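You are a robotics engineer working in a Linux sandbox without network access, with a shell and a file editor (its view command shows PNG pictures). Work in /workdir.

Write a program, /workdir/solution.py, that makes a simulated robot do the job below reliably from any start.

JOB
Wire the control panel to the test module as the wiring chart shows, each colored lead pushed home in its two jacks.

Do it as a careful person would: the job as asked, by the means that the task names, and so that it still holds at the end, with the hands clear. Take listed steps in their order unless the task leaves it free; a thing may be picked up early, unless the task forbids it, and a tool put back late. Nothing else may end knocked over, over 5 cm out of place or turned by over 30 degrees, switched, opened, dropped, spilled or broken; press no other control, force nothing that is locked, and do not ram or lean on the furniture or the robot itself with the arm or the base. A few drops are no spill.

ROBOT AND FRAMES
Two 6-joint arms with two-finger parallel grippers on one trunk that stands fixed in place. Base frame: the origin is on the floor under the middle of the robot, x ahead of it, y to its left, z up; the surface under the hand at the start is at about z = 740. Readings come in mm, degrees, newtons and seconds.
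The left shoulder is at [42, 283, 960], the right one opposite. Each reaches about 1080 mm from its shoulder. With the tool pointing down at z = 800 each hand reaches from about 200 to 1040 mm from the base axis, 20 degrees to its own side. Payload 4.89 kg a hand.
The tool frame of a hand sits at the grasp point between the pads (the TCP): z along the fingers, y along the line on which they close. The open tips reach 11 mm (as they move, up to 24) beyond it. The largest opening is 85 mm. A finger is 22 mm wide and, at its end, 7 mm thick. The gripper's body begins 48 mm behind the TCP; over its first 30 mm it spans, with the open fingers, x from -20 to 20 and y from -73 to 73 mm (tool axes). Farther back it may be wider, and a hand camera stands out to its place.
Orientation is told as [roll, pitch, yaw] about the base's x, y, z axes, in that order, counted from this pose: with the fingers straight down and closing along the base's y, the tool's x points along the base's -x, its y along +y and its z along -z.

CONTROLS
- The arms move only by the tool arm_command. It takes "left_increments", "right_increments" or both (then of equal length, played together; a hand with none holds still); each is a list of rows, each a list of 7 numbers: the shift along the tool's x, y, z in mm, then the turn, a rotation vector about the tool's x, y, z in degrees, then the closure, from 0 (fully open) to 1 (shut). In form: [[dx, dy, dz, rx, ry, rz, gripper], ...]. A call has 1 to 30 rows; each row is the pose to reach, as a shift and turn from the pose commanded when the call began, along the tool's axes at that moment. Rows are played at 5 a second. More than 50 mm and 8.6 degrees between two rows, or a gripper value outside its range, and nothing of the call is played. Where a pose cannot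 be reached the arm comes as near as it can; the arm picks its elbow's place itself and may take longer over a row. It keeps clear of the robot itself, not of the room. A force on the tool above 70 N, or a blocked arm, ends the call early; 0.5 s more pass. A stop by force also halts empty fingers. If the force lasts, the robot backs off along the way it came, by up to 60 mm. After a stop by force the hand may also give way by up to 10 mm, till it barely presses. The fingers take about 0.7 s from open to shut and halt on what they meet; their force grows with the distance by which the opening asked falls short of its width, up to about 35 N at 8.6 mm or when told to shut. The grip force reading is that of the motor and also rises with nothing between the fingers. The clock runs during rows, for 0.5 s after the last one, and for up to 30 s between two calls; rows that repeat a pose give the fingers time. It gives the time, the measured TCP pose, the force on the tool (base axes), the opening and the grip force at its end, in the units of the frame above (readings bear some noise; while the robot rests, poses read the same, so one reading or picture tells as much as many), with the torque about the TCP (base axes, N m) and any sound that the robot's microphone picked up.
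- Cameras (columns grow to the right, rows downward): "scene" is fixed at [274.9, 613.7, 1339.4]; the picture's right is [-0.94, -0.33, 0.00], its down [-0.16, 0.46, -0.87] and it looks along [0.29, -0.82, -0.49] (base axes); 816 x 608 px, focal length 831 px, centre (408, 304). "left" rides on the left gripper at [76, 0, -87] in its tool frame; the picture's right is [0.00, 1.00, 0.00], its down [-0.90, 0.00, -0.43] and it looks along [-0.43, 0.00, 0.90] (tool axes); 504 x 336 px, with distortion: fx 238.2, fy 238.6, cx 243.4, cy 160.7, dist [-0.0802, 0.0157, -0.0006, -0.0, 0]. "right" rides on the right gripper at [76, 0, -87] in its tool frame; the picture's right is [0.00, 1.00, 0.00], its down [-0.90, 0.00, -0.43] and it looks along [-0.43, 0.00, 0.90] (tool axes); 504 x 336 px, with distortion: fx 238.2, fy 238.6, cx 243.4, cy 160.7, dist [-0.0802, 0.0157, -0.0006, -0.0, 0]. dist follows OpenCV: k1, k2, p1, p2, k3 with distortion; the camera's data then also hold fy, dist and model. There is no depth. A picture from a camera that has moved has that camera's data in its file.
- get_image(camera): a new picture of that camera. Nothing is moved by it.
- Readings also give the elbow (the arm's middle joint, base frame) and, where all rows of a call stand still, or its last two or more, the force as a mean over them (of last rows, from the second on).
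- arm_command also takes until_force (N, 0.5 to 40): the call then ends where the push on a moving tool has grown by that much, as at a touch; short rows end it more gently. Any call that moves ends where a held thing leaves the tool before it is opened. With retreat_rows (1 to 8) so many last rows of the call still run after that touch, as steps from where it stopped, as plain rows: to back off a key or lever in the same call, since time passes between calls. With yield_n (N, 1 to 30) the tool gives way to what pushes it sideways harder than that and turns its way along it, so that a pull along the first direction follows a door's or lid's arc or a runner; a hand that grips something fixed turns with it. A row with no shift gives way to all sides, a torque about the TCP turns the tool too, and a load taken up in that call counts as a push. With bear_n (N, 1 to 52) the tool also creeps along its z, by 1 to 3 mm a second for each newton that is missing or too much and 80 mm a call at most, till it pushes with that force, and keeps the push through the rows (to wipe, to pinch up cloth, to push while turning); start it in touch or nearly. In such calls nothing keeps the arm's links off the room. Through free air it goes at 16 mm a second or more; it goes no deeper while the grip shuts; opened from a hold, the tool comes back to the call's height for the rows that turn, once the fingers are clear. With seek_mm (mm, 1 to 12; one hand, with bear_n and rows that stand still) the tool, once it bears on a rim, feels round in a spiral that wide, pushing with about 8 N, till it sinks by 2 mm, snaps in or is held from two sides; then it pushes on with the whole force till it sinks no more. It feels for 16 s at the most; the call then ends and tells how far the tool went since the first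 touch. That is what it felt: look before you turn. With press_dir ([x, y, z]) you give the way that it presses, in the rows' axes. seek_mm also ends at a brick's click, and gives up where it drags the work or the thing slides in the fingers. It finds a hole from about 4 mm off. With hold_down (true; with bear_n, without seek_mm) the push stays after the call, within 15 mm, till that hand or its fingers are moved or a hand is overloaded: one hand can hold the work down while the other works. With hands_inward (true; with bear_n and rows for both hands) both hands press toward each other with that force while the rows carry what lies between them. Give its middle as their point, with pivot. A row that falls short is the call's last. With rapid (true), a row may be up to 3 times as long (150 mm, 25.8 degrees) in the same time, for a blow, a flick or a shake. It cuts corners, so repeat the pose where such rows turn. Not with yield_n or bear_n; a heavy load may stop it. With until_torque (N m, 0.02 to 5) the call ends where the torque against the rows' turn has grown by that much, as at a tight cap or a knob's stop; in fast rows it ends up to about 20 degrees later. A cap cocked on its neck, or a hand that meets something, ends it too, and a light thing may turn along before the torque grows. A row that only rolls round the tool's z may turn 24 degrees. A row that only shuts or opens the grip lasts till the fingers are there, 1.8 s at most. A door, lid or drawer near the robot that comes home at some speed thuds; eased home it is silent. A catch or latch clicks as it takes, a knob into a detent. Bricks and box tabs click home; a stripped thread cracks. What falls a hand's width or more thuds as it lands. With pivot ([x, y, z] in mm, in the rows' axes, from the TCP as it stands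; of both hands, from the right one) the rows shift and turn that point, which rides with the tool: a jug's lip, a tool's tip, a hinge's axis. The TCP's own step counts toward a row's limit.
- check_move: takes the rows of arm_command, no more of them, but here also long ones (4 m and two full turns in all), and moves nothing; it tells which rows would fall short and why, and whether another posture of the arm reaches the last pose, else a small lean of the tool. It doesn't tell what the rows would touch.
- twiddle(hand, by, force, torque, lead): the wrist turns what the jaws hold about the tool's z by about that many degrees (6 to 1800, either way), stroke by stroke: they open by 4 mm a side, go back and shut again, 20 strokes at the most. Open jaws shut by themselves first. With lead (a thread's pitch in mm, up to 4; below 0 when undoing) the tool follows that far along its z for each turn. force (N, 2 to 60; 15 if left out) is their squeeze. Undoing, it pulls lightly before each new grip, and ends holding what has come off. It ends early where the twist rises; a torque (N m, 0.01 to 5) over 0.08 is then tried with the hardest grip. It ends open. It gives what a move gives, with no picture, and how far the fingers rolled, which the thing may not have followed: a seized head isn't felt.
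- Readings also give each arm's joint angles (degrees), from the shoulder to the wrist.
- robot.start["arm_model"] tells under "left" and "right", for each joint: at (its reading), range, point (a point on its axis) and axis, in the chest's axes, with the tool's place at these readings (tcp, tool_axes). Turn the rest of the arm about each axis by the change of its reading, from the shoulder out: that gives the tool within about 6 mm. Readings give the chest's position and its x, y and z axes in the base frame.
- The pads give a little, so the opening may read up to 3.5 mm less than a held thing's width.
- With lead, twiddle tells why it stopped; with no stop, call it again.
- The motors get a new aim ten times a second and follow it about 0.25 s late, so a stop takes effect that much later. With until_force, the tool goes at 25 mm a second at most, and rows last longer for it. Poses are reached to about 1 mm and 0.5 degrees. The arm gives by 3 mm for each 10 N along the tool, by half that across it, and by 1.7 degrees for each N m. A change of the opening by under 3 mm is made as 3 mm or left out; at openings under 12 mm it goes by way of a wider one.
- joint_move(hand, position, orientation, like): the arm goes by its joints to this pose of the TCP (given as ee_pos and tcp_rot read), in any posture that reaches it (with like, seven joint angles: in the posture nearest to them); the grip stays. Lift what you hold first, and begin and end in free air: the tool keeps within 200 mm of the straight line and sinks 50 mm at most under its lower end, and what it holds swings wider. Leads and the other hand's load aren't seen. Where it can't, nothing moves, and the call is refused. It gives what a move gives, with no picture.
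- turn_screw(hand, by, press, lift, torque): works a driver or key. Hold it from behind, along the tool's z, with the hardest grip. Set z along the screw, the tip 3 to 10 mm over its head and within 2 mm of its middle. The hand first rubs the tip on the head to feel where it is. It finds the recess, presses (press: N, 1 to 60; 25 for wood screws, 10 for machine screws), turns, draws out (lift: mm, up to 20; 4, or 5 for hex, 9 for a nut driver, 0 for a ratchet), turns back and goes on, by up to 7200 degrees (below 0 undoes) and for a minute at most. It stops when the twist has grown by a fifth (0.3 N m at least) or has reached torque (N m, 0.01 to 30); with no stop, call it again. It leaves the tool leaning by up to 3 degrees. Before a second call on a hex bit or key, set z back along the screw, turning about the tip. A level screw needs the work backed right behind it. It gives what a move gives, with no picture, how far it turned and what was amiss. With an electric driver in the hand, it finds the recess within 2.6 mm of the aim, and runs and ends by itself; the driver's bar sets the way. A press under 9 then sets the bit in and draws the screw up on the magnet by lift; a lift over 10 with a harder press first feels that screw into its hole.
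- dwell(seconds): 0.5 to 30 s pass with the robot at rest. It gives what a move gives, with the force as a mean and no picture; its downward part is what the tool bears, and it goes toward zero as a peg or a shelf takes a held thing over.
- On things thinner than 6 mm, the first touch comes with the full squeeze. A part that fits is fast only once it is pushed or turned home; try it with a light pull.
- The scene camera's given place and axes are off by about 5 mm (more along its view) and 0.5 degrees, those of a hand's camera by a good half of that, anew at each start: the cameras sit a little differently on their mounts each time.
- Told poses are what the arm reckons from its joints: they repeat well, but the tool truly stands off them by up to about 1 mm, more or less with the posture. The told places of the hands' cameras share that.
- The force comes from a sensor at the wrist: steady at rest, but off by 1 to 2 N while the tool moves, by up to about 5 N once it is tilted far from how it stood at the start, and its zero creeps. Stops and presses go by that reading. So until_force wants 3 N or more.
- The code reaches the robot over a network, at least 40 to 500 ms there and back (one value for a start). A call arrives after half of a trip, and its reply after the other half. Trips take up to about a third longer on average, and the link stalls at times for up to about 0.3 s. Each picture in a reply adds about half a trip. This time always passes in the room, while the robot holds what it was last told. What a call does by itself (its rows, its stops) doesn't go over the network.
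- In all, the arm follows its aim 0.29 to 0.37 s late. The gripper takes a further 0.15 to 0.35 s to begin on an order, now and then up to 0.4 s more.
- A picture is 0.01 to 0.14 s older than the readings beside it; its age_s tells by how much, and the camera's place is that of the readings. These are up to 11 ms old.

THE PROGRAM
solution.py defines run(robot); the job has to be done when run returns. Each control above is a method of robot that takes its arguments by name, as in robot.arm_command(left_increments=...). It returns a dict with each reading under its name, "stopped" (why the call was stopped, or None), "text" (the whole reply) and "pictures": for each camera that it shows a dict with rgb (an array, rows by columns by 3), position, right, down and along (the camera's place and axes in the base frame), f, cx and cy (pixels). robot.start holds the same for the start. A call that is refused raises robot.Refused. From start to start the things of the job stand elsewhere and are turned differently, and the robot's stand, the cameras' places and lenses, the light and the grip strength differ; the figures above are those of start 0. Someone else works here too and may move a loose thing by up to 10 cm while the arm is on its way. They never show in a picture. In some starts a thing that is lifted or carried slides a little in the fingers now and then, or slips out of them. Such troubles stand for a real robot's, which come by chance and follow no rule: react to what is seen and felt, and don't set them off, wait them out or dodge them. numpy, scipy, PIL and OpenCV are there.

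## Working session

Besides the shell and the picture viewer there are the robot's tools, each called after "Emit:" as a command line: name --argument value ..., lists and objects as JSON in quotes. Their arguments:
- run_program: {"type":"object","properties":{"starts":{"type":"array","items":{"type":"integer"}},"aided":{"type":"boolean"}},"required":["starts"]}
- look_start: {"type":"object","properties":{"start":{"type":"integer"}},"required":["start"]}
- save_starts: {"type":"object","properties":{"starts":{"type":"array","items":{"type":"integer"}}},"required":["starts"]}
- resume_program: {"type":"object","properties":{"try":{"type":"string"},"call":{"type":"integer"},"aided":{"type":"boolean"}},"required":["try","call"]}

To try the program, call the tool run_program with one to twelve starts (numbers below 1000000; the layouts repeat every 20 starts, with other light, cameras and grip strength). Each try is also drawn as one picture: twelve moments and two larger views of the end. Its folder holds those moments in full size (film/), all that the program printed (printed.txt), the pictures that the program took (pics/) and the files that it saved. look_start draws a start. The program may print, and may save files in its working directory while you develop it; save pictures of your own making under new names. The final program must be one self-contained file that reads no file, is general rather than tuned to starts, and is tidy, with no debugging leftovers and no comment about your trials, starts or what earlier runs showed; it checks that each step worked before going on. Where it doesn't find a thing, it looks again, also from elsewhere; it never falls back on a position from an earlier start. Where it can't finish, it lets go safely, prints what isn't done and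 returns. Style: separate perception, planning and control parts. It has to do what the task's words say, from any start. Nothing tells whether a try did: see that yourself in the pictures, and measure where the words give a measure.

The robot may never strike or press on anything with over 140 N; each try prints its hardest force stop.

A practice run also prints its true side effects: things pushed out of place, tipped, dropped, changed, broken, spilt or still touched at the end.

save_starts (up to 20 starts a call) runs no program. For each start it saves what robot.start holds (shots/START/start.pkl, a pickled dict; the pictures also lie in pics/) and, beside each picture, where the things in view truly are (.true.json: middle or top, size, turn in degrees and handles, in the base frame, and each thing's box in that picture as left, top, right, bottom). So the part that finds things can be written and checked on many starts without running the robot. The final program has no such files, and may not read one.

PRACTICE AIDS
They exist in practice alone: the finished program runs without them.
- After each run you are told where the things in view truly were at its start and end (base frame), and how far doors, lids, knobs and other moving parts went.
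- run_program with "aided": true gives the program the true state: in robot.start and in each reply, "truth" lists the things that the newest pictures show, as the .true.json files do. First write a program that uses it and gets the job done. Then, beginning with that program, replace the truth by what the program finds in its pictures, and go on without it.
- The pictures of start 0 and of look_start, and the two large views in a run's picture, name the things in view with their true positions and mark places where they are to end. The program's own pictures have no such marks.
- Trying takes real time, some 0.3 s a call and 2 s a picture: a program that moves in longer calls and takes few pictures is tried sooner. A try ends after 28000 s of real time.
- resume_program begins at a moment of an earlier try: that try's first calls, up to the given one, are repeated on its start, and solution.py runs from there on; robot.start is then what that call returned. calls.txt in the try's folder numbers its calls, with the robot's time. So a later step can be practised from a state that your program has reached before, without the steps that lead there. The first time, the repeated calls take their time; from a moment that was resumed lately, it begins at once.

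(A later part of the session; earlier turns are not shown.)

View /workdir/dev/z.png

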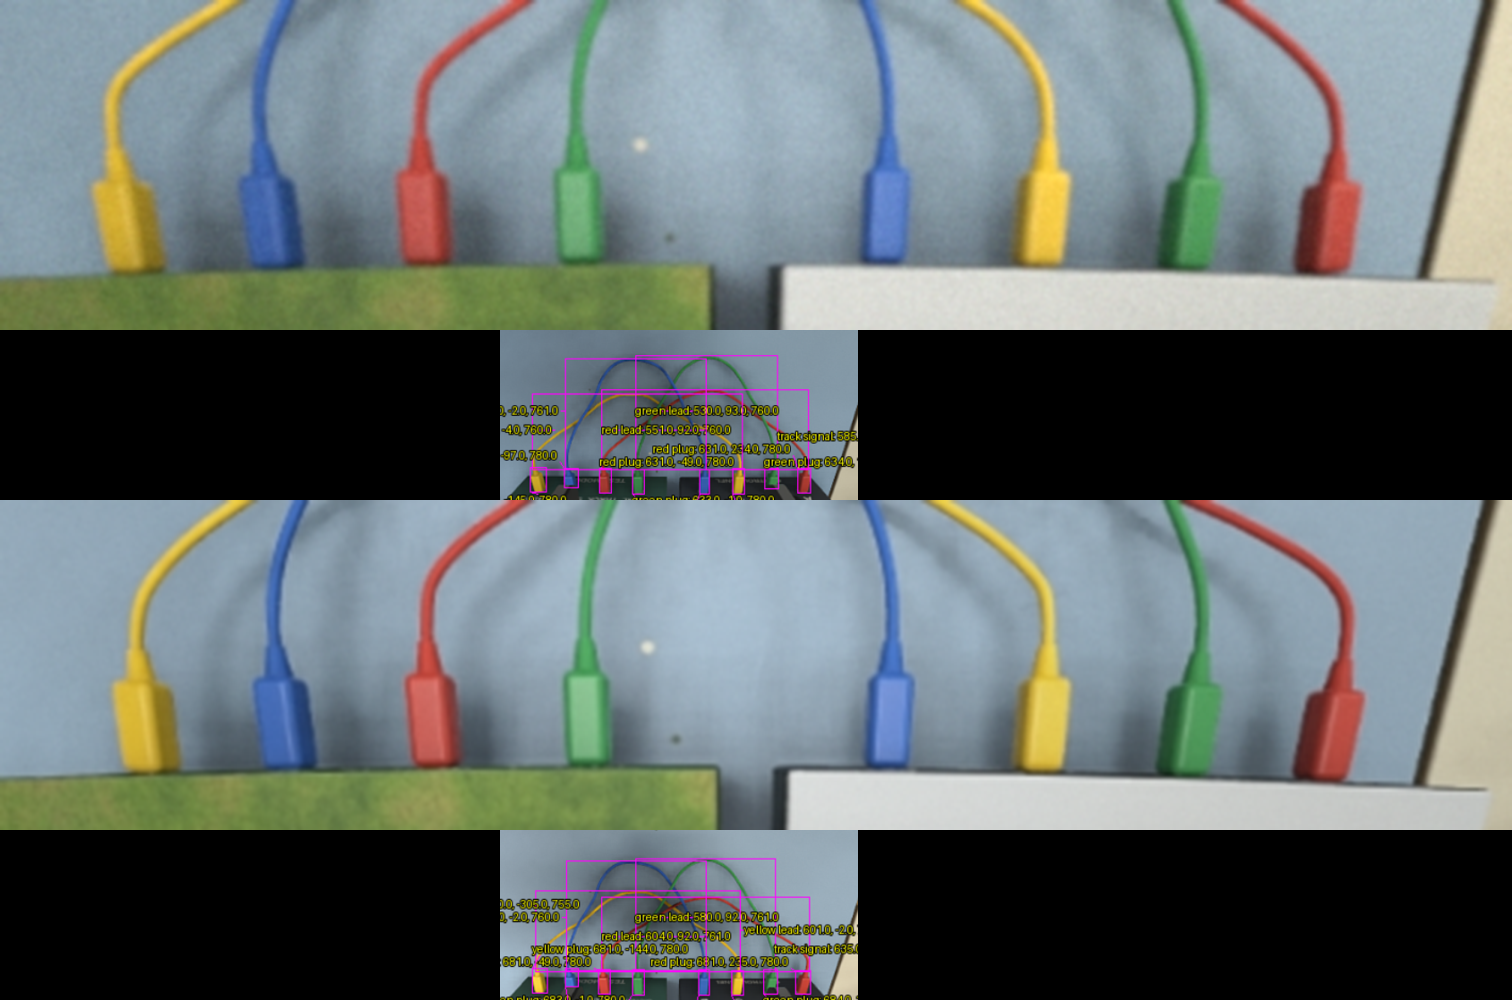

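Emit:
run_program --starts '[213,214,215,216,217,218,219]'

```text
start 213: the program ran to its end; ended at 720 s after 312 calls; force stops 0; side effects: none; picture: runs/024_start213/film.png
truly, at the start (base frame, mm): green lead middle [497.0, 97.0, 744.0]; green plug middle [601.0, 157.0, 746.0], turned -72.0 degrees; green plug middle [610.0, 106.0, 746.0], turned -72.0 degrees; red lead middle [534.0, 34.0, 744.0]; red plug middle [647.0, 59.0, 746.0], turned -86.0 degrees; red plug middle [644.0, 3.0, 746.0], turned -92.0 degrees; yellow lead middle [535.0, -86.0, 743.0]; yellow plug middle [646.0, -54.0, 746.0], turned -89.0 degrees; yellow plug middle [647.0, -112.0, 746.0], turned -89.0 degrees; blue lead middle [502.0, -172.0, 743.0]; blue plug middle [619.0, -178.0, 746.0], turned -107.0 degrees; blue plug middle [602.0, -233.0, 746.0], turned -107.0 degrees; stone abutment middle [700.0, 335.0, 770.0], turned -90.0 degrees; track signal middle [635.0, 370.0, 781.0], turned 180.0 degrees; short stone pier middle [790.0, 325.0, 774.0], turned -90.0 degrees; new decoder middle [610.0, -405.0, 755.0], turned -90.0 degrees
truly, at the end (base frame, mm): green lead middle [580.0, -7.0, 761.0]; green plug middle [684.0, 87.0, 780.0], turned -90.0 degrees; green plug middle [683.0, -101.0, 780.0], turned -90.0 degrees; red lead middle [602.0, -4.0, 760.0]; red plug middle [681.0, 135.0, 780.0], turned -90.0 degrees; red plug middle [681.0, -149.0, 780.0], turned -91.0 degrees; yellow lead middle [603.0, -104.0, 760.0]; yellow plug middle [681.0, 39.0, 780.0], turned -90.0 degrees; yellow plug middle [681.0, -245.0, 780.0], turned -91.0 degrees; blue lead middle [583.0, -107.0, 761.0]; blue plug middle [683.0, -9.0, 780.0], turned -90.0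 degrees; blue plug middle [683.0, -197.0, 780.0], turned -90.0 degrees; wiring chart middle [922.0, -62.0, 885.0], turned -88.0 degrees; bridge track middle [635.0, 505.0, 745.0], turned -90.0 degrees; track signal middle [635.0, 370.0, 781.0], turned 180.0 degrees; new decoder middle [610.0, -405.0, 755.0], turned -90.0 degrees
Setback: the plug had to be hauled into the open first
Setback: the plug had to be hauled into the open first
Setback: the fingers came down on something
Setback: the plug had to be hauled into the open first
Setback: the plug had to be hauled into the open first
All four leads are plugged in as the chart shows.

start 214: the program ran to its end; ended at 422 s after 227 calls; force stops 0; side effects: none; picture: runs/024_start214/film.png
truly, at the start (base frame, mm): green lead middle [432.0, 205.0, 743.0]; green plug middle [546.0, 233.0, 746.0], turned -90.0 degrees; green plug middle [546.0, 175.0, 746.0], turned -90.0 degrees; red lead middle [461.0, 94.0, 743.0]; red plug middle [571.0, 128.0, 746.0], turned -87.0 degrees; red plug middle [574.0, 71.0, 746.0], turned -87.0 degrees; yellow lead middle [434.0, -35.0, 744.0]; yellow plug middle [534.0, 25.0, 746.0], turned -73.0 degrees; yellow plug middle [548.0, -30.0, 746.0], turned -78.0 degrees; blue lead middle [385.0, -107.0, 744.0]; blue plug middle [502.0, -97.0, 746.0], turned -96.0 degrees; blue plug middle [494.0, -151.0, 746.0], turned -99.0 degrees; stone abutment middle [650.0, 435.0, 770.0], turned -90.0 degrees; short stone pier middle [740.0, 425.0, 774.0], turned -90.0 degrees; track signal middle [585.0, 470.0, 781.0], turned 180.0 degrees; new decoder middle [560.0, -305.0, 755.0], turned -90.0 degrees
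truly, at the end (base frame, mm): green lead middle [530.0, 92.0, 761.0]; green plug middle [634.0, 187.0, 780.0], turned -90.0 degrees; green plug middle [633.0, -1.0, 780.0], turned -90.0 degrees; red lead middle [554.0, 93.0, 759.0]; red plug middle [631.0, 235.0, 780.0], turned -90.0 degrees; red plug middle [631.0, -49.0, 780.0], turned -90.0 degrees; yellow lead middle [552.0, -5.0, 761.0]; yellow plug middle [631.0, 139.0, 780.0], turned -90.0 degrees; yellow plug middle [631.0, -145.0, 780.0], turned -91.0 degrees; blue lead middle [530.0, -4.0, 760.0]; blue plug middle [634.0, 91.0, 780.0], turned -90.0 degrees; blue plug middle [633.0, -97.0, 780.0], turned -90.0 degrees; track signal middle [585.0, 470.0, 781.0], turned 180.0 degrees; wiring chart middle [865.0, 25.0, 885.0], turned -93.0 degrees; bridge track middle [585.0, 605.0, 745.0], turned -90.0 degrees; stone abutment middle [650.0, 435.0, 770.0], turned -90.0 degrees
All four leads are plugged in as the chart shows.

start 215: the program ran to its end; ended at 459 s after 220 calls; force stops 0; side effects: none; picture: runs/024_start215/film.png
truly, at the start (base frame, mm): green lead middle [424.0, 216.0, 743.0]; green plug middle [525.0, 276.0, 746.0], turned -74.0 degrees; green plug middle [541.0, 220.0, 746.0], turned -74.0 degrees; red lead middle [418.0, 108.0, 743.0]; red plug middle [532.0, 122.0, 746.0], turned -97.0 degrees; red plug middle [524.0, 65.0, 746.0], turned -97.0 degrees; yellow lead middle [444.0, -88.0, 743.0]; yellow plug middle [534.0, -16.0, 746.0], turned -66.0 degrees; yellow plug middle [558.0, -69.0, 746.0], turned -66.0 degrees; blue lead middle [415.0, -199.0, 743.0]; blue plug middle [516.0, -140.0, 746.0], turned -74.0 degrees; blue plug middle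 [532.0, -196.0, 746.0], turned -74.0 degrees; stone abutment middle [650.0, 435.0, 770.0], turned -90.0 degrees; track signal middle [585.0, 470.0, 781.0], turned 180.0 degrees; short stone pier middle [740.0, 425.0, 774.0], turned -90.0 degrees; girder span middle [647.0, 530.0, 750.0], turned -90.0 degrees
truly, at the end (base frame, mm): green lead middle [530.0, 92.0, 760.0]; green plug middle [634.0, 187.0, 780.0], turned -90.0 degrees; green plug middle [633.0, -1.0, 780.0], turned -90.0 degrees; red lead middle [553.0, 93.0, 760.0]; red plug middle [631.0, 235.0, 780.0], turned -90.0 degrees; red plug middle [631.0, -49.0, 780.0], turned -90.0 degrees; yellow lead middle [552.0, -3.0, 761.0]; yellow plug middle [631.0, 139.0, 780.0], turned -90.0 degrees; yellow plug middle [631.0, -145.0, 780.0], turned -90.0 degrees; blue lead middle [530.0, -2.0, 761.0]; blue plug middle [633.0, 91.0, 780.0], turned -90.0 degrees; blue plug middle [633.0, -97.0, 780.0], turned -90.0 degrees; track signal middle [585.0, 470.0, 781.0], turned 180.0 degrees; wiring chart middle [864.0, 21.0, 885.0], turned -92.0 degrees; bridge track middle [585.0, 605.0, 745.0], turned -90.0 degrees; stone abutment middle [650.0, 435.0, 770.0], turned -90.0 degrees
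All four leads are plugged in as the chart shows.

start 216: the program ran to its end; ended at 561 s after 270 calls; force stops 0; side effects: none; picture: runs/024_start216/film.png
truly, at the start (base frame, mm): green lead middle [429.0, 238.0, 742.0]; green plug middle [544.0, 212.0, 746.0], turned -117.0 degrees; green plug middle [517.0, 161.0, 746.0], turned -117.0 degrees; red lead middle [449.0, 61.0, 743.0]; red plug middle [564.0, 63.0, 746.0], turned -104.0 degrees; red plug middle [550.0, 6.0, 746.0], turned -104.0 degrees; yellow lead middle [423.0, -125.0, 743.0]; yellow plug middle [515.0, -55.0, 746.0], turned -67.0 degrees; yellow plug middle [537.0, -109.0, 746.0], turned -67.0 degrees; blue lead middle [503.0, -286.0, 751.0]; blue plug middle [599.0, -223.0, 746.0], turned -71.0 degrees; blue plug middle [618.0, -278.0, 746.0], turned -71.0 degrees; new decoder middle [560.0, -355.0, 755.0], turned -90.0 degrees; scrap tray middle [455.0, -355.0, 751.0], turned -90.0 degrees; antistatic pad middle [560.0, -355.0, 746.0], turned -90.0 degrees; stone abutment middle [650.0, 385.0, 770.0], turned -90.0 degrees
truly, at the end (base frame, mm): green lead middle [530.0, 43.0, 760.0]; green plug middle [634.0, 137.0, 780.0], turned -90.0 degrees; green plug middle [633.0, -51.0, 780.0], turned -90.0 degrees; red lead middle [553.0, 43.0, 760.0]; red plug middle [631.0, 185.0, 780.0], turned -90.0 degrees; red plug middle [631.0, -99.0, 780.0], turned -90.0 degrees; yellow lead middle [555.0, -55.0, 759.0]; yellow plug middle [631.0, 89.0, 780.0], turned -90.0 degrees; yellow plug middle [631.0, -195.0, 780.0], turned -90.0 degrees; blue lead middle [529.0, -53.0, 763.0]; blue plug middle [633.0, 41.0, 780.0], turned -90.0 degrees; blue plug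 middle [634.0, -147.0, 780.0], turned -90.0 degrees; track signal middle [585.0, 420.0, 781.0], turned -180.0 degrees; bridge track middle [585.0, 555.0, 745.0], turned -90.0 degrees; wiring chart middle [869.0, -5.0, 885.0], turned -90.0 degrees; girder span middle [647.0, 480.0, 750.0], turned -90.0 degrees
Setback: the plug had to be hauled into the open first
Setback: the plug had to be hauled into the open first
All four leads are plugged in as the chart shows.

start 217: the program ran to its end; ended at 442 s after 226 calls; force stops 0; side effects: none; picture: runs/024_start217/film.png
truly, at the start (base frame, mm): green lead middle [448.0, 155.0, 743.0]; green plug middle [563.0, 177.0, 746.0], turned -93.0 degrees; green plug middle [559.0, 119.0, 746.0], turned -93.0 degrees; red lead middle [445.0, 65.0, 743.0]; red plug middle [559.0, 84.0, 746.0], turned -95.0 degrees; red plug middle [553.0, 26.0, 746.0], turned -95.0 degrees; yellow lead middle [467.0, -154.0, 743.0]; yellow plug middle [543.0, -68.0, 746.0], turned -56.0 degrees; yellow plug middle [576.0, -116.0, 746.0], turned -56.0 degrees; blue lead middle [418.0, -218.0, 744.0]; blue plug middle [533.0, -194.0, 747.0], turned -92.0 degrees; blue plug middle [531.0, -252.0, 746.0], turned -92.0 degrees; stone abutment middle [650.0, 385.0, 770.0], turned -90.0 degrees; short stone pier middle [740.0, 375.0, 774.0], turned -90.0 degrees; track signal middle [585.0, 420.0, 781.0], turned 180.0 degrees; girder span middle [647.0, 480.0, 750.0], turned -90.0 degrees
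truly, at the end (base frame, mm): green lead middle [530.0, 42.0, 760.0]; green plug middle [634.0, 137.0, 780.0], turned -90.0 degrees; green plug middle [633.0, -51.0, 780.0], turned -90.0 degrees; red lead middle [555.0, 41.0, 759.0]; red plug middle [631.0, 185.0, 780.0], turned -90.0 degrees; red plug middle [631.0, -99.0, 780.0], turned -90.0 degrees; yellow lead middle [553.0, -53.0, 760.0]; yellow plug middle [631.0, 89.0, 780.0], turned -90.0 degrees; yellow plug middle [631.0, -195.0, 780.0], turned -90.0 degrees; blue lead middle [530.0, -52.0, 761.0]; blue plug middle [634.0, 41.0, 780.0], turned -90.0 degrees; blue plug middle [633.0, -147.0, 780.0], turned -90.0 degrees; track signal middle [585.0, 420.0, 781.0], turned 180.0 degrees; bridge track middle [585.0, 555.0, 745.0], turned -90.0 degrees; wiring chart middle [877.0, -6.0, 885.0], turned -89.0 degrees; girder span middle [647.0, 480.0, 750.0], turned -90.0 degrees
All four leads are plugged in as the chart shows.

start 218: the program ran to its end; ended at 495 s after 220 calls; force stops 0; side effects: none; picture: runs/024_start218/film.png
truly, at the start (base frame, mm): green lead middle [454.0, 269.0, 743.0]; green plug middle [571.0, 276.0, 746.0], turned -101.0 degrees; green plug middle [560.0, 219.0, 746.0], turned -101.0 degrees; red lead middle [479.0, 87.0, 743.0]; red plug middle [556.0, 171.0, 746.0], turned -55.0 degrees; red plug middle [590.0, 123.0, 746.0], turned -55.0 degrees; yellow lead middle [398.0, -42.0, 743.0]; yellow plug middle [479.0, 41.0, 746.0], turned -59.0 degrees; yellow plug middle [509.0, -8.0, 746.0], turned -59.0 degrees; blue lead middle [419.0, -185.0, 743.0]; blue plug middle [528.0, -141.0, 746.0], turned -82.0 degrees; blue plug middle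 [536.0, -198.0, 746.0], turned -82.0 degrees; stone abutment middle [650.0, 435.0, 770.0], turned -90.0 degrees; track signal middle [585.0, 470.0, 781.0], turned 180.0 degrees; short stone pier middle [740.0, 425.0, 774.0], turned -90.0 degrees; new decoder middle [560.0, -305.0, 755.0], turned -90.0 degrees
truly, at the end (base frame, mm): green lead middle [530.0, 92.0, 760.0]; green plug middle [634.0, 187.0, 780.0], turned -90.0 degrees; green plug middle [634.0, -1.0, 780.0], turned -90.0 degrees; red lead middle [553.0, 93.0, 761.0]; red plug middle [631.0, 235.0, 780.0], turned -90.0 degrees; red plug middle [631.0, -49.0, 781.0], turned -91.0 degrees; yellow lead middle [552.0, -2.0, 761.0]; yellow plug middle [631.0, 139.0, 780.0], turned -90.0 degrees; yellow plug middle [631.0, -145.0, 780.0], turned -91.0 degrees; blue lead middle [530.0, -2.0, 761.0]; blue plug middle [634.0, 91.0, 780.0], turned -90.0 degrees; blue plug middle [633.0, -97.0, 780.0], turned -90.0 degrees; track signal middle [585.0, 470.0, 781.0], turned 180.0 degrees; bridge track middle [585.0, 605.0, 745.0], turned -90.0 degrees; wiring chart middle [869.0, 45.0, 885.0], turned -90.0 degrees; stone abutment middle [650.0, 435.0, 770.0], turned -90.0 degrees
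All four leads are plugged in as the chart shows.

start 219: the program ran to its end; ended at 500 s after 251 calls; force stops 0; side effects: none; picture: runs/024_start219/film.png
truly, at the start (base frame, mm): green lead middle [479.0, 174.0, 743.0]; green plug middle [591.0, 207.0, 746.0], turned -88.0 degrees; green plug middle [594.0, 150.0, 746.0], turned -88.0 degrees; red lead middle [459.0, 56.0, 743.0]; red plug middle [573.0, 74.0, 746.0], turned -95.0 degrees; red plug middle [568.0, 16.0, 746.0], turned -95.0 degrees; yellow lead middle [494.0, -86.0, 743.0]; yellow plug middle [606.0, -59.0, 746.0], turned -91.0 degrees; yellow plug middle [605.0, -117.0, 746.0], turned -91.0 degrees; blue lead middle [420.0, -257.0, 743.0]; blue plug middle [513.0, -185.0, 746.0], turned -67.0 degrees; blue plug middle [536.0, -239.0, 746.0], turned -67.0 degrees; new decoder middle [560.0, -355.0, 755.0], turned -90.0 degrees; stone abutment middle [650.0, 385.0, 770.0], turned -90.0 degrees; locomotive shell middle [580.0, -520.0, 819.0], turned -90.0 degrees; track signal middle [585.0, 420.0, 781.0], turned 180.0 degrees
truly, at the end (base frame, mm): green lead middle [532.0, 50.0, 760.0]; green plug middle [634.0, 137.0, 780.0], turned -90.0 degrees; green plug middle [633.0, -51.0, 780.0], turned -90.0 degrees; red lead middle [552.0, 40.0, 764.0]; red plug middle [631.0, 185.0, 780.0], turned -90.0 degrees; red plug middle [631.0, -99.0, 780.0], turned -90.0 degrees; yellow lead middle [553.0, -56.0, 763.0]; yellow plug middle [631.0, 89.0, 780.0], turned -90.0 degrees; yellow plug middle [631.0, -195.0, 780.0], turned -90.0 degrees; blue lead middle [530.0, -53.0, 760.0]; blue plug middle [633.0, 41.0, 780.0], turned -90.0 degrees; blue plug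 middle [633.0, -147.0, 780.0], turned -90.0 degrees; track signal middle [585.0, 420.0, 781.0], turned 180.0 degrees; bridge track middle [585.0, 555.0, 745.0], turned -90.0 degrees; wiring chart middle [877.0, 24.0, 885.0], turned -89.0 degrees; girder span middle [647.0, 480.0, 750.0], turned -90.0 degrees
Setback: the plug had to be hauled into the open first
All four leads are plugged in as the chart shows.
```

```bash
cd /workdir; cmp solution.py dev/solution_022.py && echo same
```

```text
same
```

Emit:
run_program --starts '[48213,730582,915769,264356,581031,377720,102944,856412,693178,429099,17457,999986]'

```text
start 48213: the program ran to its end; ended at 628 s after 319 calls; force stops 0; side effects: none; picture: runs/025_start48213/film.png
truly, at the start (base frame, mm): green lead middle [497.0, 97.0, 744.0]; green plug middle [601.0, 157.0, 746.0], turned -72.0 degrees; green plug middle [610.0, 106.0, 746.0], turned -72.0 degrees; red lead middle [534.0, 34.0, 744.0]; red plug middle [647.0, 59.0, 746.0], turned -86.0 degrees; red plug middle [644.0, 3.0, 746.0], turned -92.0 degrees; yellow lead middle [535.0, -86.0, 743.0]; yellow plug middle [646.0, -54.0, 746.0], turned -89.0 degrees; yellow plug middle [647.0, -112.0, 746.0], turned -89.0 degrees; blue lead middle [502.0, -172.0, 743.0]; blue plug middle [619.0, -178.0, 746.0], turned -107.0 degrees; blue plug middle [602.0, -233.0, 746.0], turned -107.0 degrees; new decoder middle [610.0, -405.0, 755.0], turned -90.0 degrees; scrap tray middle [505.0, -405.0, 751.0], turned -90.0 degrees; antistatic pad middle [610.0, -405.0, 746.0], turned -90.0 degrees; track signal middle [635.0, 370.0, 781.0], turned 180.0 degrees
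truly, at the end (base frame, mm): green lead middle [580.0, -6.0, 761.0]; green plug middle [683.0, 87.0, 780.0], turned -90.0 degrees; green plug middle [683.0, -101.0, 780.0], turned -90.0 degrees; red lead middle [601.0, -6.0, 762.0]; red plug middle [681.0, 134.0, 780.0], turned -89.0 degrees; red plug middle [681.0, -149.0, 780.0], turned -92.0 degrees; yellow lead middle [602.0, -104.0, 761.0]; yellow plug middle [681.0, 39.0, 780.0], turned -90.0 degrees; yellow plug middle [681.0, -245.0, 780.0], turned -90.0 degrees; blue lead middle [590.0, -105.0, 772.0]; blue plug middle [683.0, -197.0, 780.0], turned 57.0 degrees; blue plug middle [683.0, -9.0, 780.0], turned -90.0 degrees; wiring chart middle [922.0, -62.0, 885.0], turned -88.0 degrees; bridge track middle [635.0, 505.0, 745.0], turned -90.0 degrees; track signal middle [635.0, 370.0, 781.0], turned 180.0 degrees; new decoder middle [610.0, -405.0, 755.0], turned -90.0 degrees
Setback: the plug had to be hauled into the open first
Setback: the plug had to be hauled into the open first
Setback: the plug had to be hauled into the open first
All four leads are plugged in as the chart shows.

start 730582: the program ran to its end; ended at 573 s after 284 calls; force stops 0; side effects: none; picture: runs/025_start730582/film.png
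truly, at the start (base frame, mm): green lead middle [461.0, 189.0, 743.0]; green plug middle [574.0, 223.0, 746.0], turned -87.0 degrees; green plug middle [576.0, 165.0, 746.0], turned -87.0 degrees; red lead middle [515.0, 41.0, 744.0]; red plug middle [612.0, 109.0, 746.0], turned -68.0 degrees; red plug middle [627.0, 53.0, 746.0], turned -68.0 degrees; yellow lead middle [497.0, -28.0, 743.0]; yellow plug middle [601.0, 4.0, 746.0], turned -90.0 degrees; yellow plug middle [616.0, -44.0, 746.0], turned -88.0 degrees; blue lead middle [527.0, -99.0, 743.0]; blue plug middle [643.0, -83.0, 746.0], turned -96.0 degrees; blue plug middle [637.0, -141.0, 746.0], turned -96.0 degrees; new decoder middle [610.0, -305.0, 755.0], turned -90.0 degrees; scrap tray middle [505.0, -305.0, 751.0], turned -90.0 degrees; antistatic pad middle [610.0, -305.0, 746.0], turned -90.0 degrees; track signal middle [635.0, 470.0, 781.0], turned 180.0 degrees
truly, at the end (base frame, mm): green lead middle [580.0, 92.0, 760.0]; green plug middle [684.0, 187.0, 780.0], turned -90.0 degrees; green plug middle [683.0, -1.0, 780.0], turned -90.0 degrees; red lead middle [607.0, 85.0, 763.0]; red plug middle [681.0, 234.0, 780.0], turned -88.0 degrees; red plug middle [681.0, -49.0, 780.0], turned -90.0 degrees; yellow lead middle [602.0, -2.0, 763.0]; yellow plug middle [681.0, 139.0, 780.0], turned -90.0 degrees; yellow plug middle [681.0, -145.0, 780.0], turned -90.0 degrees; blue lead middle [581.0, -1.0, 759.0]; blue plug middle [684.0, 91.0, 780.0], turned -90.0 degrees; blue plug middle [683.0, -97.0, 780.0], turned -90.0 degrees; track signal middle [635.0, 470.0, 781.0], turned 180.0 degrees; wiring chart middle [927.0, 34.0, 885.0], turned -90.0 degrees; bridge track middle [635.0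, 605.0, 745.0], turned -90.0 degrees; new decoder middle [610.0, -305.0, 755.0], turned -90.0 degrees
Setback: the plug has slid in the fingers
Setback: the plug had to be hauled into the open first
Setback: the plug had to be hauled into the open first
All four leads are plugged in as the chart shows.

start 915769: the program ran to its end; ended at 541 s after 261 calls; force stops 0; side effects: none; picture: runs/025_start915769/film.png
truly, at the start (base frame, mm): green lead middle [533.0, 256.0, 743.0]; green plug middle [650.0, 259.0, 746.0], turned -103.0 degrees; green plug middle [637.0, 202.0, 746.0], turned -103.0 degrees; red lead middle [500.0, 86.0, 743.0]; red plug middle [591.0, 153.0, 746.0], turned -67.0 degrees; red plug middle [616.0, 100.0, 746.0], turned -73.0 degrees; yellow lead middle [520.0, 48.0, 744.0]; yellow plug middle [626.0, 6.0, 746.0], turned -129.0 degrees; yellow plug middle [593.0, -44.0, 746.0], turned -124.0 degrees; blue lead middle [418.0, -177.0, 742.0]; blue plug middle [487.0, -83.0, 746.0], turned -51.0 degrees; blue plug middle [524.0, -127.0, 746.0], turned -51.0 degrees; new decoder middle [610.0, -305.0, 755.0], turned -90.0 degrees; scrap tray middle [505.0, -305.0, 751.0], turned -90.0 degrees; track signal middle [635.0, 470.0, 781.0], turned 180.0 degrees; antistatic pad middle [610.0, -305.0, 746.0], turned -90.0 degrees
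truly, at the end (base frame, mm): green lead middle [582.0, 87.0, 759.0]; green plug middle [684.0, 187.0, 780.0], turned -90.0 degrees; green plug middle [683.0, -1.0, 780.0], turned -90.0 degrees; red lead middle [603.0, 92.0, 762.0]; red plug middle [681.0, 235.0, 780.0], turned -90.0 degrees; red plug middle [681.0, -49.0, 780.0], turned -90.0 degrees; yellow lead middle [603.0, -1.0, 759.0]; yellow plug middle [681.0, 139.0, 780.0], turned -90.0 degrees; yellow plug middle [681.0, -145.0, 780.0], turned -90.0 degrees; blue lead middle [580.0, -2.0, 761.0]; blue plug middle [683.0, 91.0, 780.0], turned -90.0 degrees; blue plug middle [683.0, -97.0, 780.0], turned -90.0 degrees; track signal middle [635.0, 470.0, 781.0], turned 180.0 degrees; wiring chart middle [920.0, 61.0, 885.0], turned -92.0 degrees; bridge track middle [635.0, 605.0, 745.0], turned -90.0 degrees; new decoder middle [610.0, -305.0, 755.0], turned -90.0 degrees
Setback: the plug had to be hauled into the open first
All four leads are plugged in as the chart shows.

start 264356: the program ran to its end; ended at 553 s after 257 calls; force stops 0; side effects: none; picture: runs/025_start264356/film.png
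truly, at the start (base frame, mm): green lead middle [429.0, 238.0, 742.0]; green plug middle [544.0, 212.0, 746.0], turned -117.0 degrees; green plug middle [518.0, 161.0, 746.0], turned -117.0 degrees; red lead middle [449.0, 61.0, 743.0]; red plug middle [564.0, 62.0, 746.0], turned -104.0 degrees; red plug middle [550.0, 6.0, 746.0], turned -104.0 degrees; yellow lead middle [423.0, -125.0, 743.0]; yellow plug middle [515.0, -55.0, 746.0], turned -67.0 degrees; yellow plug middle [537.0, -109.0, 746.0], turned -67.0 degrees; blue lead middle [503.0, -286.0, 751.0]; blue plug middle [599.0, -223.0, 746.0], turned -71.0 degrees; blue plug middle [618.0, -278.0, 746.0], turned -71.0 degrees; stone abutment middle [650.0, 385.0, 770.0], turned -90.0 degrees; short stone pier middle [740.0, 375.0, 774.0], turned -90.0 degrees; new decoder middle [560.0, -355.0, 755.0], turned -90.0 degrees; track signal middle [585.0, 420.0, 781.0], turned 180.0 degrees
truly, at the end (base frame, mm): green lead middle [530.0, 43.0, 760.0]; green plug middle [634.0, 137.0, 780.0], turned -90.0 degrees; green plug middle [633.0, -51.0, 780.0], turned -90.0 degrees; red lead middle [553.0, 42.0, 760.0]; red plug middle [631.0, 185.0, 780.0], turned -90.0 degrees; red plug middle [631.0, -99.0, 780.0], turned -90.0 degrees; yellow lead middle [555.0, -56.0, 758.0]; yellow plug middle [631.0, 89.0, 780.0], turned -90.0 degrees; yellow plug middle [630.0, -196.0, 779.0], turned -89.0 degrees; blue lead middle [529.0, -53.0, 764.0]; blue plug middle [633.0, 41.0, 780.0], turned -90.0 degrees; blue plug middle [633.0, -147.0, 780.0], turned -90.0 degrees; track signal middle [585.0, 420.0, 781.0], turned 180.0 degrees; bridge track middle [585.0, 555.0, 745.0], turned -90.0 degrees; wiring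 chart middle [869.0, -5.0, 885.0], turned -90.0 degrees; girder span middle [647.0, 480.0, 750.0], turned -90.0 degrees
Setback: the plug had to be hauled into the open first
Setback: the plug had to be hauled into the open first
All four leads are plugged in as the chart shows.

start 581031: the program ran to its end; ended at 482 s after 246 calls; force stops 0; side effects: none; picture: runs/025_start581031/film.png
truly, at the start (base frame, mm): green lead middle [431.0, 184.0, 744.0]; green plug middle [530.0, 253.0, 746.0], turned -70.0 degrees; green plug middle [544.0, 197.0, 746.0], turned -71.0 degrees; red lead middle [411.0, 107.0, 744.0]; red plug middle [519.0, 133.0, 746.0], turned -90.0 degrees; red plug middle [525.0, 78.0, 746.0], turned -92.0 degrees; yellow lead middle [470.0, 43.0, 743.0]; yellow plug middle [589.0, 48.0, 746.0], turned -112.0 degrees; yellow plug middle [567.0, -6.0, 746.0], turned -112.0 degrees; blue lead middle [421.0, -89.0, 743.0]; blue plug middle [538.0, -100.0, 746.0], turned -110.0 degrees; blue plug middle [518.0, -155.0, 746.0], turned -110.0 degrees; new decoder middle [560.0, -305.0, 755.0], turned -90.0 degrees; antistatic pad middle [560.0, -305.0, 746.0], turned -90.0 degrees; scrap tray middle [455.0, -305.0, 751.0], turned -90.0 degrees; stone abutment middle [650.0, 435.0, 770.0], turned -90.0 degrees
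truly, at the end (base frame, mm): green lead middle [531.0, 95.0, 760.0]; green plug middle [634.0, 187.0, 780.0], turned -90.0 degrees; green plug middle [633.0, -1.0, 780.0], turned -90.0 degrees; red lead middle [550.0, 93.0, 760.0]; red plug middle [631.0, 233.0, 780.0], turned -86.0 degrees; red plug middle [631.0, -48.0, 780.0], turned -93.0 degrees; yellow lead middle [553.0, -4.0, 760.0]; yellow plug middle [631.0, 139.0, 780.0], turned -90.0 degrees; yellow plug middle [631.0, -145.0, 780.0], turned -90.0 degrees; blue lead middle [530.0, -2.0, 761.0]; blue plug middle [634.0, 91.0, 780.0], turned -90.0 degrees; blue plug middle [633.0, -97.0, 780.0], turned -90.0 degrees; track signal middle [585.0, 470.0, 781.0], turned 180.0 degrees; wiring chart middle [863.0, 37.0, 885.0], turned -90.0 degrees; bridge track middle [585.0, 605.0, 745.0], turned -90.0 degrees; stone abutment middle [650.0, 435.0, 770.0], turned -90.0 degrees
Setback: the plug had to be hauled into the open first
All four leads are plugged in as the chart shows.

start 377720: the program ran to its end; ended at 588 s after 265 calls; force stops 0; side effects: none; picture: runs/025_start377720/film.png
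truly, at the start (base frame, mm): green lead middle [475.0, 45.0, 743.0]; green plug middle [589.0, 73.0, 746.0], turned -91.0 degrees; green plug middle [588.0, 15.0, 746.0], turned -91.0 degrees; red lead middle [422.0, -39.0, 744.0]; red plug middle [535.0, -14.0, 746.0], turned -93.0 degrees; red plug middle [532.0, -73.0, 747.0], turned -92.0 degrees; yellow lead middle [471.0, -102.0, 743.0]; yellow plug middle [581.0, -136.0, 746.0], turned -122.0 degrees; yellow plug middle [550.0, -186.0, 746.0], turned -122.0 degrees; blue lead middle [467.0, -275.0, 743.0]; blue plug middle [585.0, -275.0, 746.0], turned -104.0 degrees; blue plug middle [570.0, -331.0, 746.0], turned -104.0 degrees; locomotive shell middle [580.0, -620.0, 819.0], turned -90.0 degrees; stone abutment middle [650.0, 285.0, 770.0], turned -90.0 degrees; track signal middle [585.0, 320.0, 781.0], turned 180.0 degrees; locomotive leaflet middle [793.0, -620.0, 873.0], turned -90.0 degrees
truly, at the end (base frame, mm): green lead middle [530.0, -58.0, 760.0]; green plug middle [634.0, 37.0, 780.0], turned -90.0 degrees; green plug middle [633.0, -151.0, 780.0], turned -90.0 degrees; red lead middle [553.0, -57.0, 761.0]; red plug middle [631.0, 85.0, 780.0], turned -90.0 degrees; red plug middle [631.0, -199.0, 780.0], turned -90.0 degrees; yellow lead middle [561.0, -152.0, 759.0]; yellow plug middle [631.0, -11.0, 780.0], turned -90.0 degrees; yellow plug middle [631.0, -296.0, 780.0], turned -89.0 degrees; blue lead middle [530.0, -152.0, 761.0]; blue plug middle [633.0, -59.0, 780.0], turned -90.0 degrees; blue plug middle [633.0, -247.0, 780.0], turned -90.0 degrees; bridge track middle [585.0, 455.0, 745.0], turned -90.0 degrees; wiring chart middle [867.0, -89.0, 885.0], turned -87.0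 degrees; girder span middle [647.0, 500.0, 750.0], turned -90.0 degrees; track signal middle [585.0, 320.0, 781.0], turned 180.0 degrees
Setback: the plug had to be hauled into the open first
All four leads are plugged in as the chart shows.

start 102944: the program ran to its end; ended at 531 s after 261 calls; force stops 0; side effects: none; picture: runs/025_start102944/film.png
truly, at the start (base frame, mm): green lead middle [503.0, 209.0, 743.0]; green plug middle [614.0, 253.0, 746.0], turned -81.0 degrees; green plug middle [618.0, 195.0, 746.0], turned -87.0 degrees; red lead middle [467.0, 133.0, 743.0]; red plug middle [581.0, 127.0, 746.0], turned -106.0 degrees; red plug middle [565.0, 73.0, 746.0], turned -112.0 degrees; yellow lead middle [483.0, -29.0, 744.0]; yellow plug middle [587.0, 13.0, 746.0], turned -82.0 degrees; yellow plug middle [601.0, -42.0, 746.0], turned -87.0 degrees; blue lead middle [457.0, -87.0, 743.0]; blue plug middle [571.0, -112.0, 746.0], turned -111.0 degrees; blue plug middle [546.0, -163.0, 746.0], turned -116.0 degrees; new decoder middle [610.0, -305.0, 755.0], turned -90.0 degrees; scrap tray middle [505.0, -305.0, 751.0], turned -90.0 degrees; antistatic pad middle [610.0, -305.0, 746.0], turned -90.0 degrees; locomotive shell middle [630.0, -469.0, 819.0], turned -90.0 degrees
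truly, at the end (base frame, mm): green lead middle [580.0, 92.0, 760.0]; green plug middle [683.0, 187.0, 780.0], turned -90.0 degrees; green plug middle [683.0, -1.0, 780.0], turned -90.0 degrees; red lead middle [603.0, 92.0, 761.0]; red plug middle [681.0, 235.0, 780.0], turned -90.0 degrees; red plug middle [681.0, -49.0, 780.0], turned -90.0 degrees; yellow lead middle [600.0, -3.0, 759.0]; yellow plug middle [681.0, 138.0, 780.0], turned -87.0 degrees; yellow plug middle [681.0, -144.0, 780.0], turned -93.0 degrees; blue lead middle [580.0, -2.0, 760.0]; blue plug middle [683.0, 91.0, 780.0], turned -90.0 degrees; blue plug middle [683.0, -97.0, 780.0], turned -90.0 degrees; wiring chart middle [903.0, 14.0, 885.0], turned -86.0 degrees; track signal middle [635.0, 470.0, 781.0], turned -180.0 degrees; bridge track middle [635.0, 605.0, 745.0], turned -90.0 degrees; new decoder middle [610.0, -305.0, 755.0], turned -90.0 degrees
Setback: the plug had to be hauled into the open first
All four leads are plugged in as the chart shows.

start 856412: the program ran to its end; ended at 541 s after 243 calls; force stops 0; side effects: none; picture: runs/025_start856412/film.png
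truly, at the start (base frame, mm): green lead middle [453.0, 151.0, 743.0]; green plug middle [558.0, 203.0, 746.0], turned -78.0 degrees; green plug middle [570.0, 147.0, 746.0], turned -78.0 degrees; red lead middle [491.0, 38.0, 743.0]; red plug middle [602.0, 68.0, 746.0], turned -89.0 degrees; red plug middle [603.0, 10.0, 746.0], turned -89.0 degrees; yellow lead middle [454.0, -109.0, 743.0]; yellow plug middle [564.0, -75.0, 746.0], turned -87.0 degrees; yellow plug middle [567.0, -132.0, 746.0], turned -87.0 degrees; blue lead middle [485.0, -236.0, 743.0]; blue plug middle [601.0, -217.0, 746.0], turned -95.0 degrees; blue plug middle [596.0, -275.0, 746.0], turned -95.0 degrees; stone abutment middle [650.0, 385.0, 770.0], turned -90.0 degrees; short stone pier middle [740.0, 375.0, 774.0], turned -90.0 degrees; track signal middle [585.0, 420.0, 781.0], turned 180.0 degrees; new decoder middle [560.0, -355.0, 755.0], turned -90.0 degrees
truly, at the end (base frame, mm): green lead middle [530.0, 43.0, 760.0]; green plug middle [634.0, 137.0, 780.0], turned -90.0 degrees; green plug middle [633.0, -51.0, 780.0], turned -90.0 degrees; red lead middle [555.0, 42.0, 759.0]; red plug middle [631.0, 185.0, 780.0], turned -90.0 degrees; red plug middle [631.0, -99.0, 780.0], turned -90.0 degrees; yellow lead middle [552.0, -54.0, 760.0]; yellow plug middle [631.0, 89.0, 779.0], turned -90.0 degrees; yellow plug middle [631.0, -195.0, 780.0], turned -91.0 degrees; blue lead middle [531.0, -52.0, 761.0]; blue plug middle [633.0, 41.0, 780.0], turned -90.0 degrees; blue plug middle [633.0, -147.0, 780.0], turned -90.0 degrees; track signal middle [585.0, 420.0, 781.0], turned 180.0 degrees; bridge track middle [585.0, 555.0, 745.0], turned -90.0 degrees; wiring chart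 middle [872.0, -14.0, 885.0], turned -88.0 degrees; girder span middle [647.0, 480.0, 750.0], turned -90.0 degrees
Setback: the plug had to be hauled into the open first
All four leads are plugged in as the chart shows.

start 693178: the program ran to its end; ended at 438 s after 220 calls; force stops 0; side effects: none; picture: runs/025_start693178/film.png
truly, at the start (base frame, mm): green lead middle [454.0, 269.0, 743.0]; green plug middle [571.0, 276.0, 746.0], turned -101.0 degrees; green plug middle [560.0, 219.0, 746.0], turned -101.0 degrees; red lead middle [479.0, 87.0, 743.0]; red plug middle [556.0, 171.0, 746.0], turned -55.0 degrees; red plug middle [590.0, 123.0, 746.0], turned -55.0 degrees; yellow lead middle [398.0, -42.0, 743.0]; yellow plug middle [479.0, 41.0, 746.0], turned -59.0 degrees; yellow plug middle [509.0, -8.0, 746.0], turned -59.0 degrees; blue lead middle [419.0, -185.0, 743.0]; blue plug middle [528.0, -141.0, 746.0], turned -82.0 degrees; blue plug middle [536.0, -198.0, 746.0], turned -82.0 degrees; track signal middle [585.0, 470.0, 781.0], turned 180.0 degrees; new decoder middle [560.0, -305.0, 755.0], turned -90.0 degrees; stone abutment middle [650.0, 435.0, 770.0], turned -90.0 degrees; antistatic pad middle [560.0, -305.0, 746.0], turned -90.0 degrees
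truly, at the end (base frame, mm): green lead middle [530.0, 93.0, 760.0]; green plug middle [634.0, 187.0, 780.0], turned -90.0 degrees; green plug middle [634.0, -1.0, 780.0], turned -90.0 degrees; red lead middle [554.0, 93.0, 760.0]; red plug middle [631.0, 235.0, 780.0], turned -90.0 degrees; red plug middle [631.0, -49.0, 780.0], turned -90.0 degrees; yellow lead middle [553.0, -3.0, 760.0]; yellow plug middle [631.0, 139.0, 780.0], turned -90.0 degrees; yellow plug middle [631.0, -145.0, 780.0], turned -90.0 degrees; blue lead middle [530.0, -2.0, 760.0]; blue plug middle [633.0, 91.0, 780.0], turned -90.0 degrees; blue plug middle [633.0, -97.0, 780.0], turned -90.0 degrees; track signal middle [585.0, 470.0, 781.0], turned 180.0 degrees; bridge track middle [585.0, 605.0, 745.0], turned -90.0 degrees; wiring chart middle [869.0, 45.0, 885.0], turned -90.0 degrees; stone abutment middle [650.0, 435.0, 770.0], turned -90.0 degrees
All four leads are plugged in as the chart shows.

start 429099: the program ran to its end; ended at 528 s after 251 calls; force stops 0; side effects: none; picture: runs/025_start429099/film.png
truly, at the start (base frame, mm): green lead middle [479.0, 174.0, 743.0]; green plug middle [591.0, 207.0, 746.0], turned -88.0 degrees; green plug middle [594.0, 150.0, 746.0], turned -88.0 degrees; red lead middle [459.0, 56.0, 743.0]; red plug middle [573.0, 74.0, 746.0], turned -95.0 degrees; red plug middle [568.0, 16.0, 746.0], turned -95.0 degrees; yellow lead middle [494.0, -86.0, 743.0]; yellow plug middle [606.0, -59.0, 746.0], turned -91.0 degrees; yellow plug middle [605.0, -117.0, 746.0], turned -91.0 degrees; blue lead middle [420.0, -257.0, 743.0]; blue plug middle [513.0, -185.0, 746.0], turned -67.0 degrees; blue plug middle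 [536.0, -239.0, 746.0], turned -67.0 degrees; track signal middle [585.0, 420.0, 781.0], turned 180.0 degrees; stone abutment middle [650.0, 385.0, 770.0], turned -90.0 degrees; short stone pier middle [740.0, 375.0, 774.0], turned -90.0 degrees; new decoder middle [560.0, -355.0, 755.0], turned -90.0 degrees
truly, at the end (base frame, mm): green lead middle [532.0, 50.0, 760.0]; green plug middle [634.0, 137.0, 780.0], turned -90.0 degrees; green plug middle [633.0, -51.0, 780.0], turned -90.0 degrees; red lead middle [552.0, 40.0, 763.0]; red plug middle [631.0, 185.0, 780.0], turned -90.0 degrees; red plug middle [631.0, -99.0, 779.0], turned -90.0 degrees; yellow lead middle [553.0, -56.0, 762.0]; yellow plug middle [631.0, 89.0, 780.0], turned -90.0 degrees; yellow plug middle [631.0, -195.0, 780.0], turned -90.0 degrees; blue lead middle [530.0, -53.0, 760.0]; blue plug middle [633.0, 41.0, 780.0], turned -90.0 degrees; blue plug middle [633.0, -147.0, 780.0], turned -90.0 degrees; track signal middle [585.0, 420.0, 781.0], turned 180.0 degrees; bridge track middle [585.0, 555.0, 745.0], turned -90.0 degrees; wiring chart middle [877.0, 24.0, 885.0], turned -89.0 degrees; girder span middle [647.0, 480.0, 750.0], turned -90.0 degrees
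Setback: the plug had to be hauled into the open first
All four leads are plugged in as the chart shows.

start 17457: the program ran to its end; ended at 471 s after 232 calls; force stops 0; side effects: none; picture: runs/025_start17457/film.png
truly, at the start (base frame, mm): green lead middle [448.0, 155.0, 743.0]; green plug middle [563.0, 177.0, 746.0], turned -93.0 degrees; green plug middle [559.0, 119.0, 746.0], turned -93.0 degrees; red lead middle [445.0, 65.0, 743.0]; red plug middle [559.0, 84.0, 746.0], turned -95.0 degrees; red plug middle [553.0, 26.0, 746.0], turned -95.0 degrees; yellow lead middle [467.0, -154.0, 743.0]; yellow plug middle [543.0, -68.0, 746.0], turned -56.0 degrees; yellow plug middle [576.0, -116.0, 746.0], turned -56.0 degrees; blue lead middle [418.0, -218.0, 744.0]; blue plug middle [533.0, -194.0, 747.0], turned -92.0 degrees; blue plug middle [531.0, -252.0, 746.0], turned -92.0 degrees; new decoder middle [560.0, -355.0, 755.0], turned -90.0 degrees; antistatic pad middle [560.0, -355.0, 746.0], turned -90.0 degrees; locomotive shell middle [580.0, -520.0, 819.0], turned -90.0 degrees; stone abutment middle [650.0, 385.0, 770.0], turned -90.0 degrees
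truly, at the end (base frame, mm): green lead middle [530.0, 42.0, 760.0]; green plug middle [634.0, 137.0, 780.0], turned -90.0 degrees; green plug middle [633.0, -51.0, 780.0], turned -90.0 degrees; red lead middle [554.0, 41.0, 759.0]; red plug middle [631.0, 185.0, 780.0], turned -90.0 degrees; red plug middle [631.0, -99.0, 780.0], turned -90.0 degrees; yellow lead middle [552.0, -53.0, 761.0]; yellow plug middle [631.0, 89.0, 780.0], turned -90.0 degrees; yellow plug middle [631.0, -195.0, 780.0], turned -90.0 degrees; blue lead middle [530.0, -52.0, 761.0]; blue plug middle [633.0, 41.0, 780.0], turned -90.0 degrees; blue plug middle [633.0, -147.0, 780.0], turned -90.0 degrees; track signal middle [585.0, 420.0, 781.0], turned 180.0 degrees; bridge track middle [585.0, 555.0, 745.0], turned -90.0 degrees; wiring chart middle [877.0, -6.0, 885.0], turned -89.0 degrees; girder span middle [647.0, 480.0, 750.0], turned -90.0 degrees
All four leads are plugged in as the chart shows.

start 999986: the program ran to its end; ended at 451 s after 229 calls; force stops 0; side effects: none; picture: runs/025_start999986/film.png
truly, at the start (base frame, mm): green lead middle [483.0, 188.0, 743.0]; green plug middle [581.0, 254.0, 746.0], turned -70.0 degrees; green plug middle [600.0, 199.0, 746.0], turned -70.0 degrees; red lead middle [538.0, 79.0, 744.0]; red plug middle [642.0, 119.0, 746.0], turned -83.0 degrees; red plug middle [649.0, 61.0, 746.0], turned -83.0 degrees; yellow lead middle [456.0, 87.0, 743.0]; yellow plug middle [568.0, 111.0, 746.0], turned -92.0 degrees; yellow plug middle [566.0, 53.0, 746.0], turned -92.0 degrees; blue lead middle [418.0, -117.0, 742.0]; blue plug middle [534.0, -102.0, 746.0], turned -97.0 degrees; blue plug middle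 [527.0, -159.0, 746.0], turned -97.0 degrees; new decoder middle [610.0, -305.0, 755.0], turned -90.0 degrees; antistatic pad middle [610.0, -305.0, 746.0], turned -90.0 degrees; locomotive shell middle [630.0, -470.0, 819.0], turned -90.0 degrees; scrap tray middle [505.0, -305.0, 751.0], turned -90.0 degrees
truly, at the end (base frame, mm): green lead middle [580.0, 92.0, 760.0]; green plug middle [684.0, 187.0, 780.0], turned -90.0 degrees; green plug middle [684.0, -1.0, 780.0], turned -90.0 degrees; red lead middle [604.0, 92.0, 758.0]; red plug middle [681.0, 235.0, 780.0], turned -90.0 degrees; red plug middle [681.0, -49.0, 780.0], turned -91.0 degrees; yellow lead middle [603.0, -3.0, 760.0]; yellow plug middle [681.0, 139.0, 780.0], turned -90.0 degrees; yellow plug middle [681.0, -145.0, 780.0], turned -90.0 degrees; blue lead middle [580.0, -2.0, 761.0]; blue plug middle [683.0, 91.0, 780.0], turned -90.0 degrees; blue plug middle [683.0, -97.0, 780.0], turned -90.0 degrees; track signal middle [635.0, 470.0, 781.0], turned 180.0 degrees; wiring chart middle [928.0, -5.0, 885.0], turned -89.0 degrees; bridge track middle [635.0, 605.0, 745.0], turned -90.0 degrees; new decoder middle [610.0, -305.0, 755.0], turned -90.0 degrees
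All four leads are plugged in as the chart shows.
```

```bash
cd /workdir; head -5 runs/025_start581031/calls.txt | cut -c1-300; grep -c -i "pop" runs/02[2-5]*/calls.txt | grep -v ':0'; grep -i -c "snap" runs/025_start581031/calls.txt; python - <<'P'
from PIL import Image
import glob
out=Image.new('RGB',(1512,990))
for k,r in enumerate(['025_start48213','025_start581031','025_start264356']):
    f=sorted(glob.glob(f'runs/{r}/pics/*right.png'))[-1]
    out.paste(Image.open(f).crop((0,0,504,110)).resize((1512,330),Image.LANCZOS),(0,k*330))
out.save('dev/z.png')
P
```

```text
1 2.5 s arm_command
2 4.8 s arm_command
3 4.9 s get_image
4 7.7 s arm_command
5 7.8 s get_image
0
```

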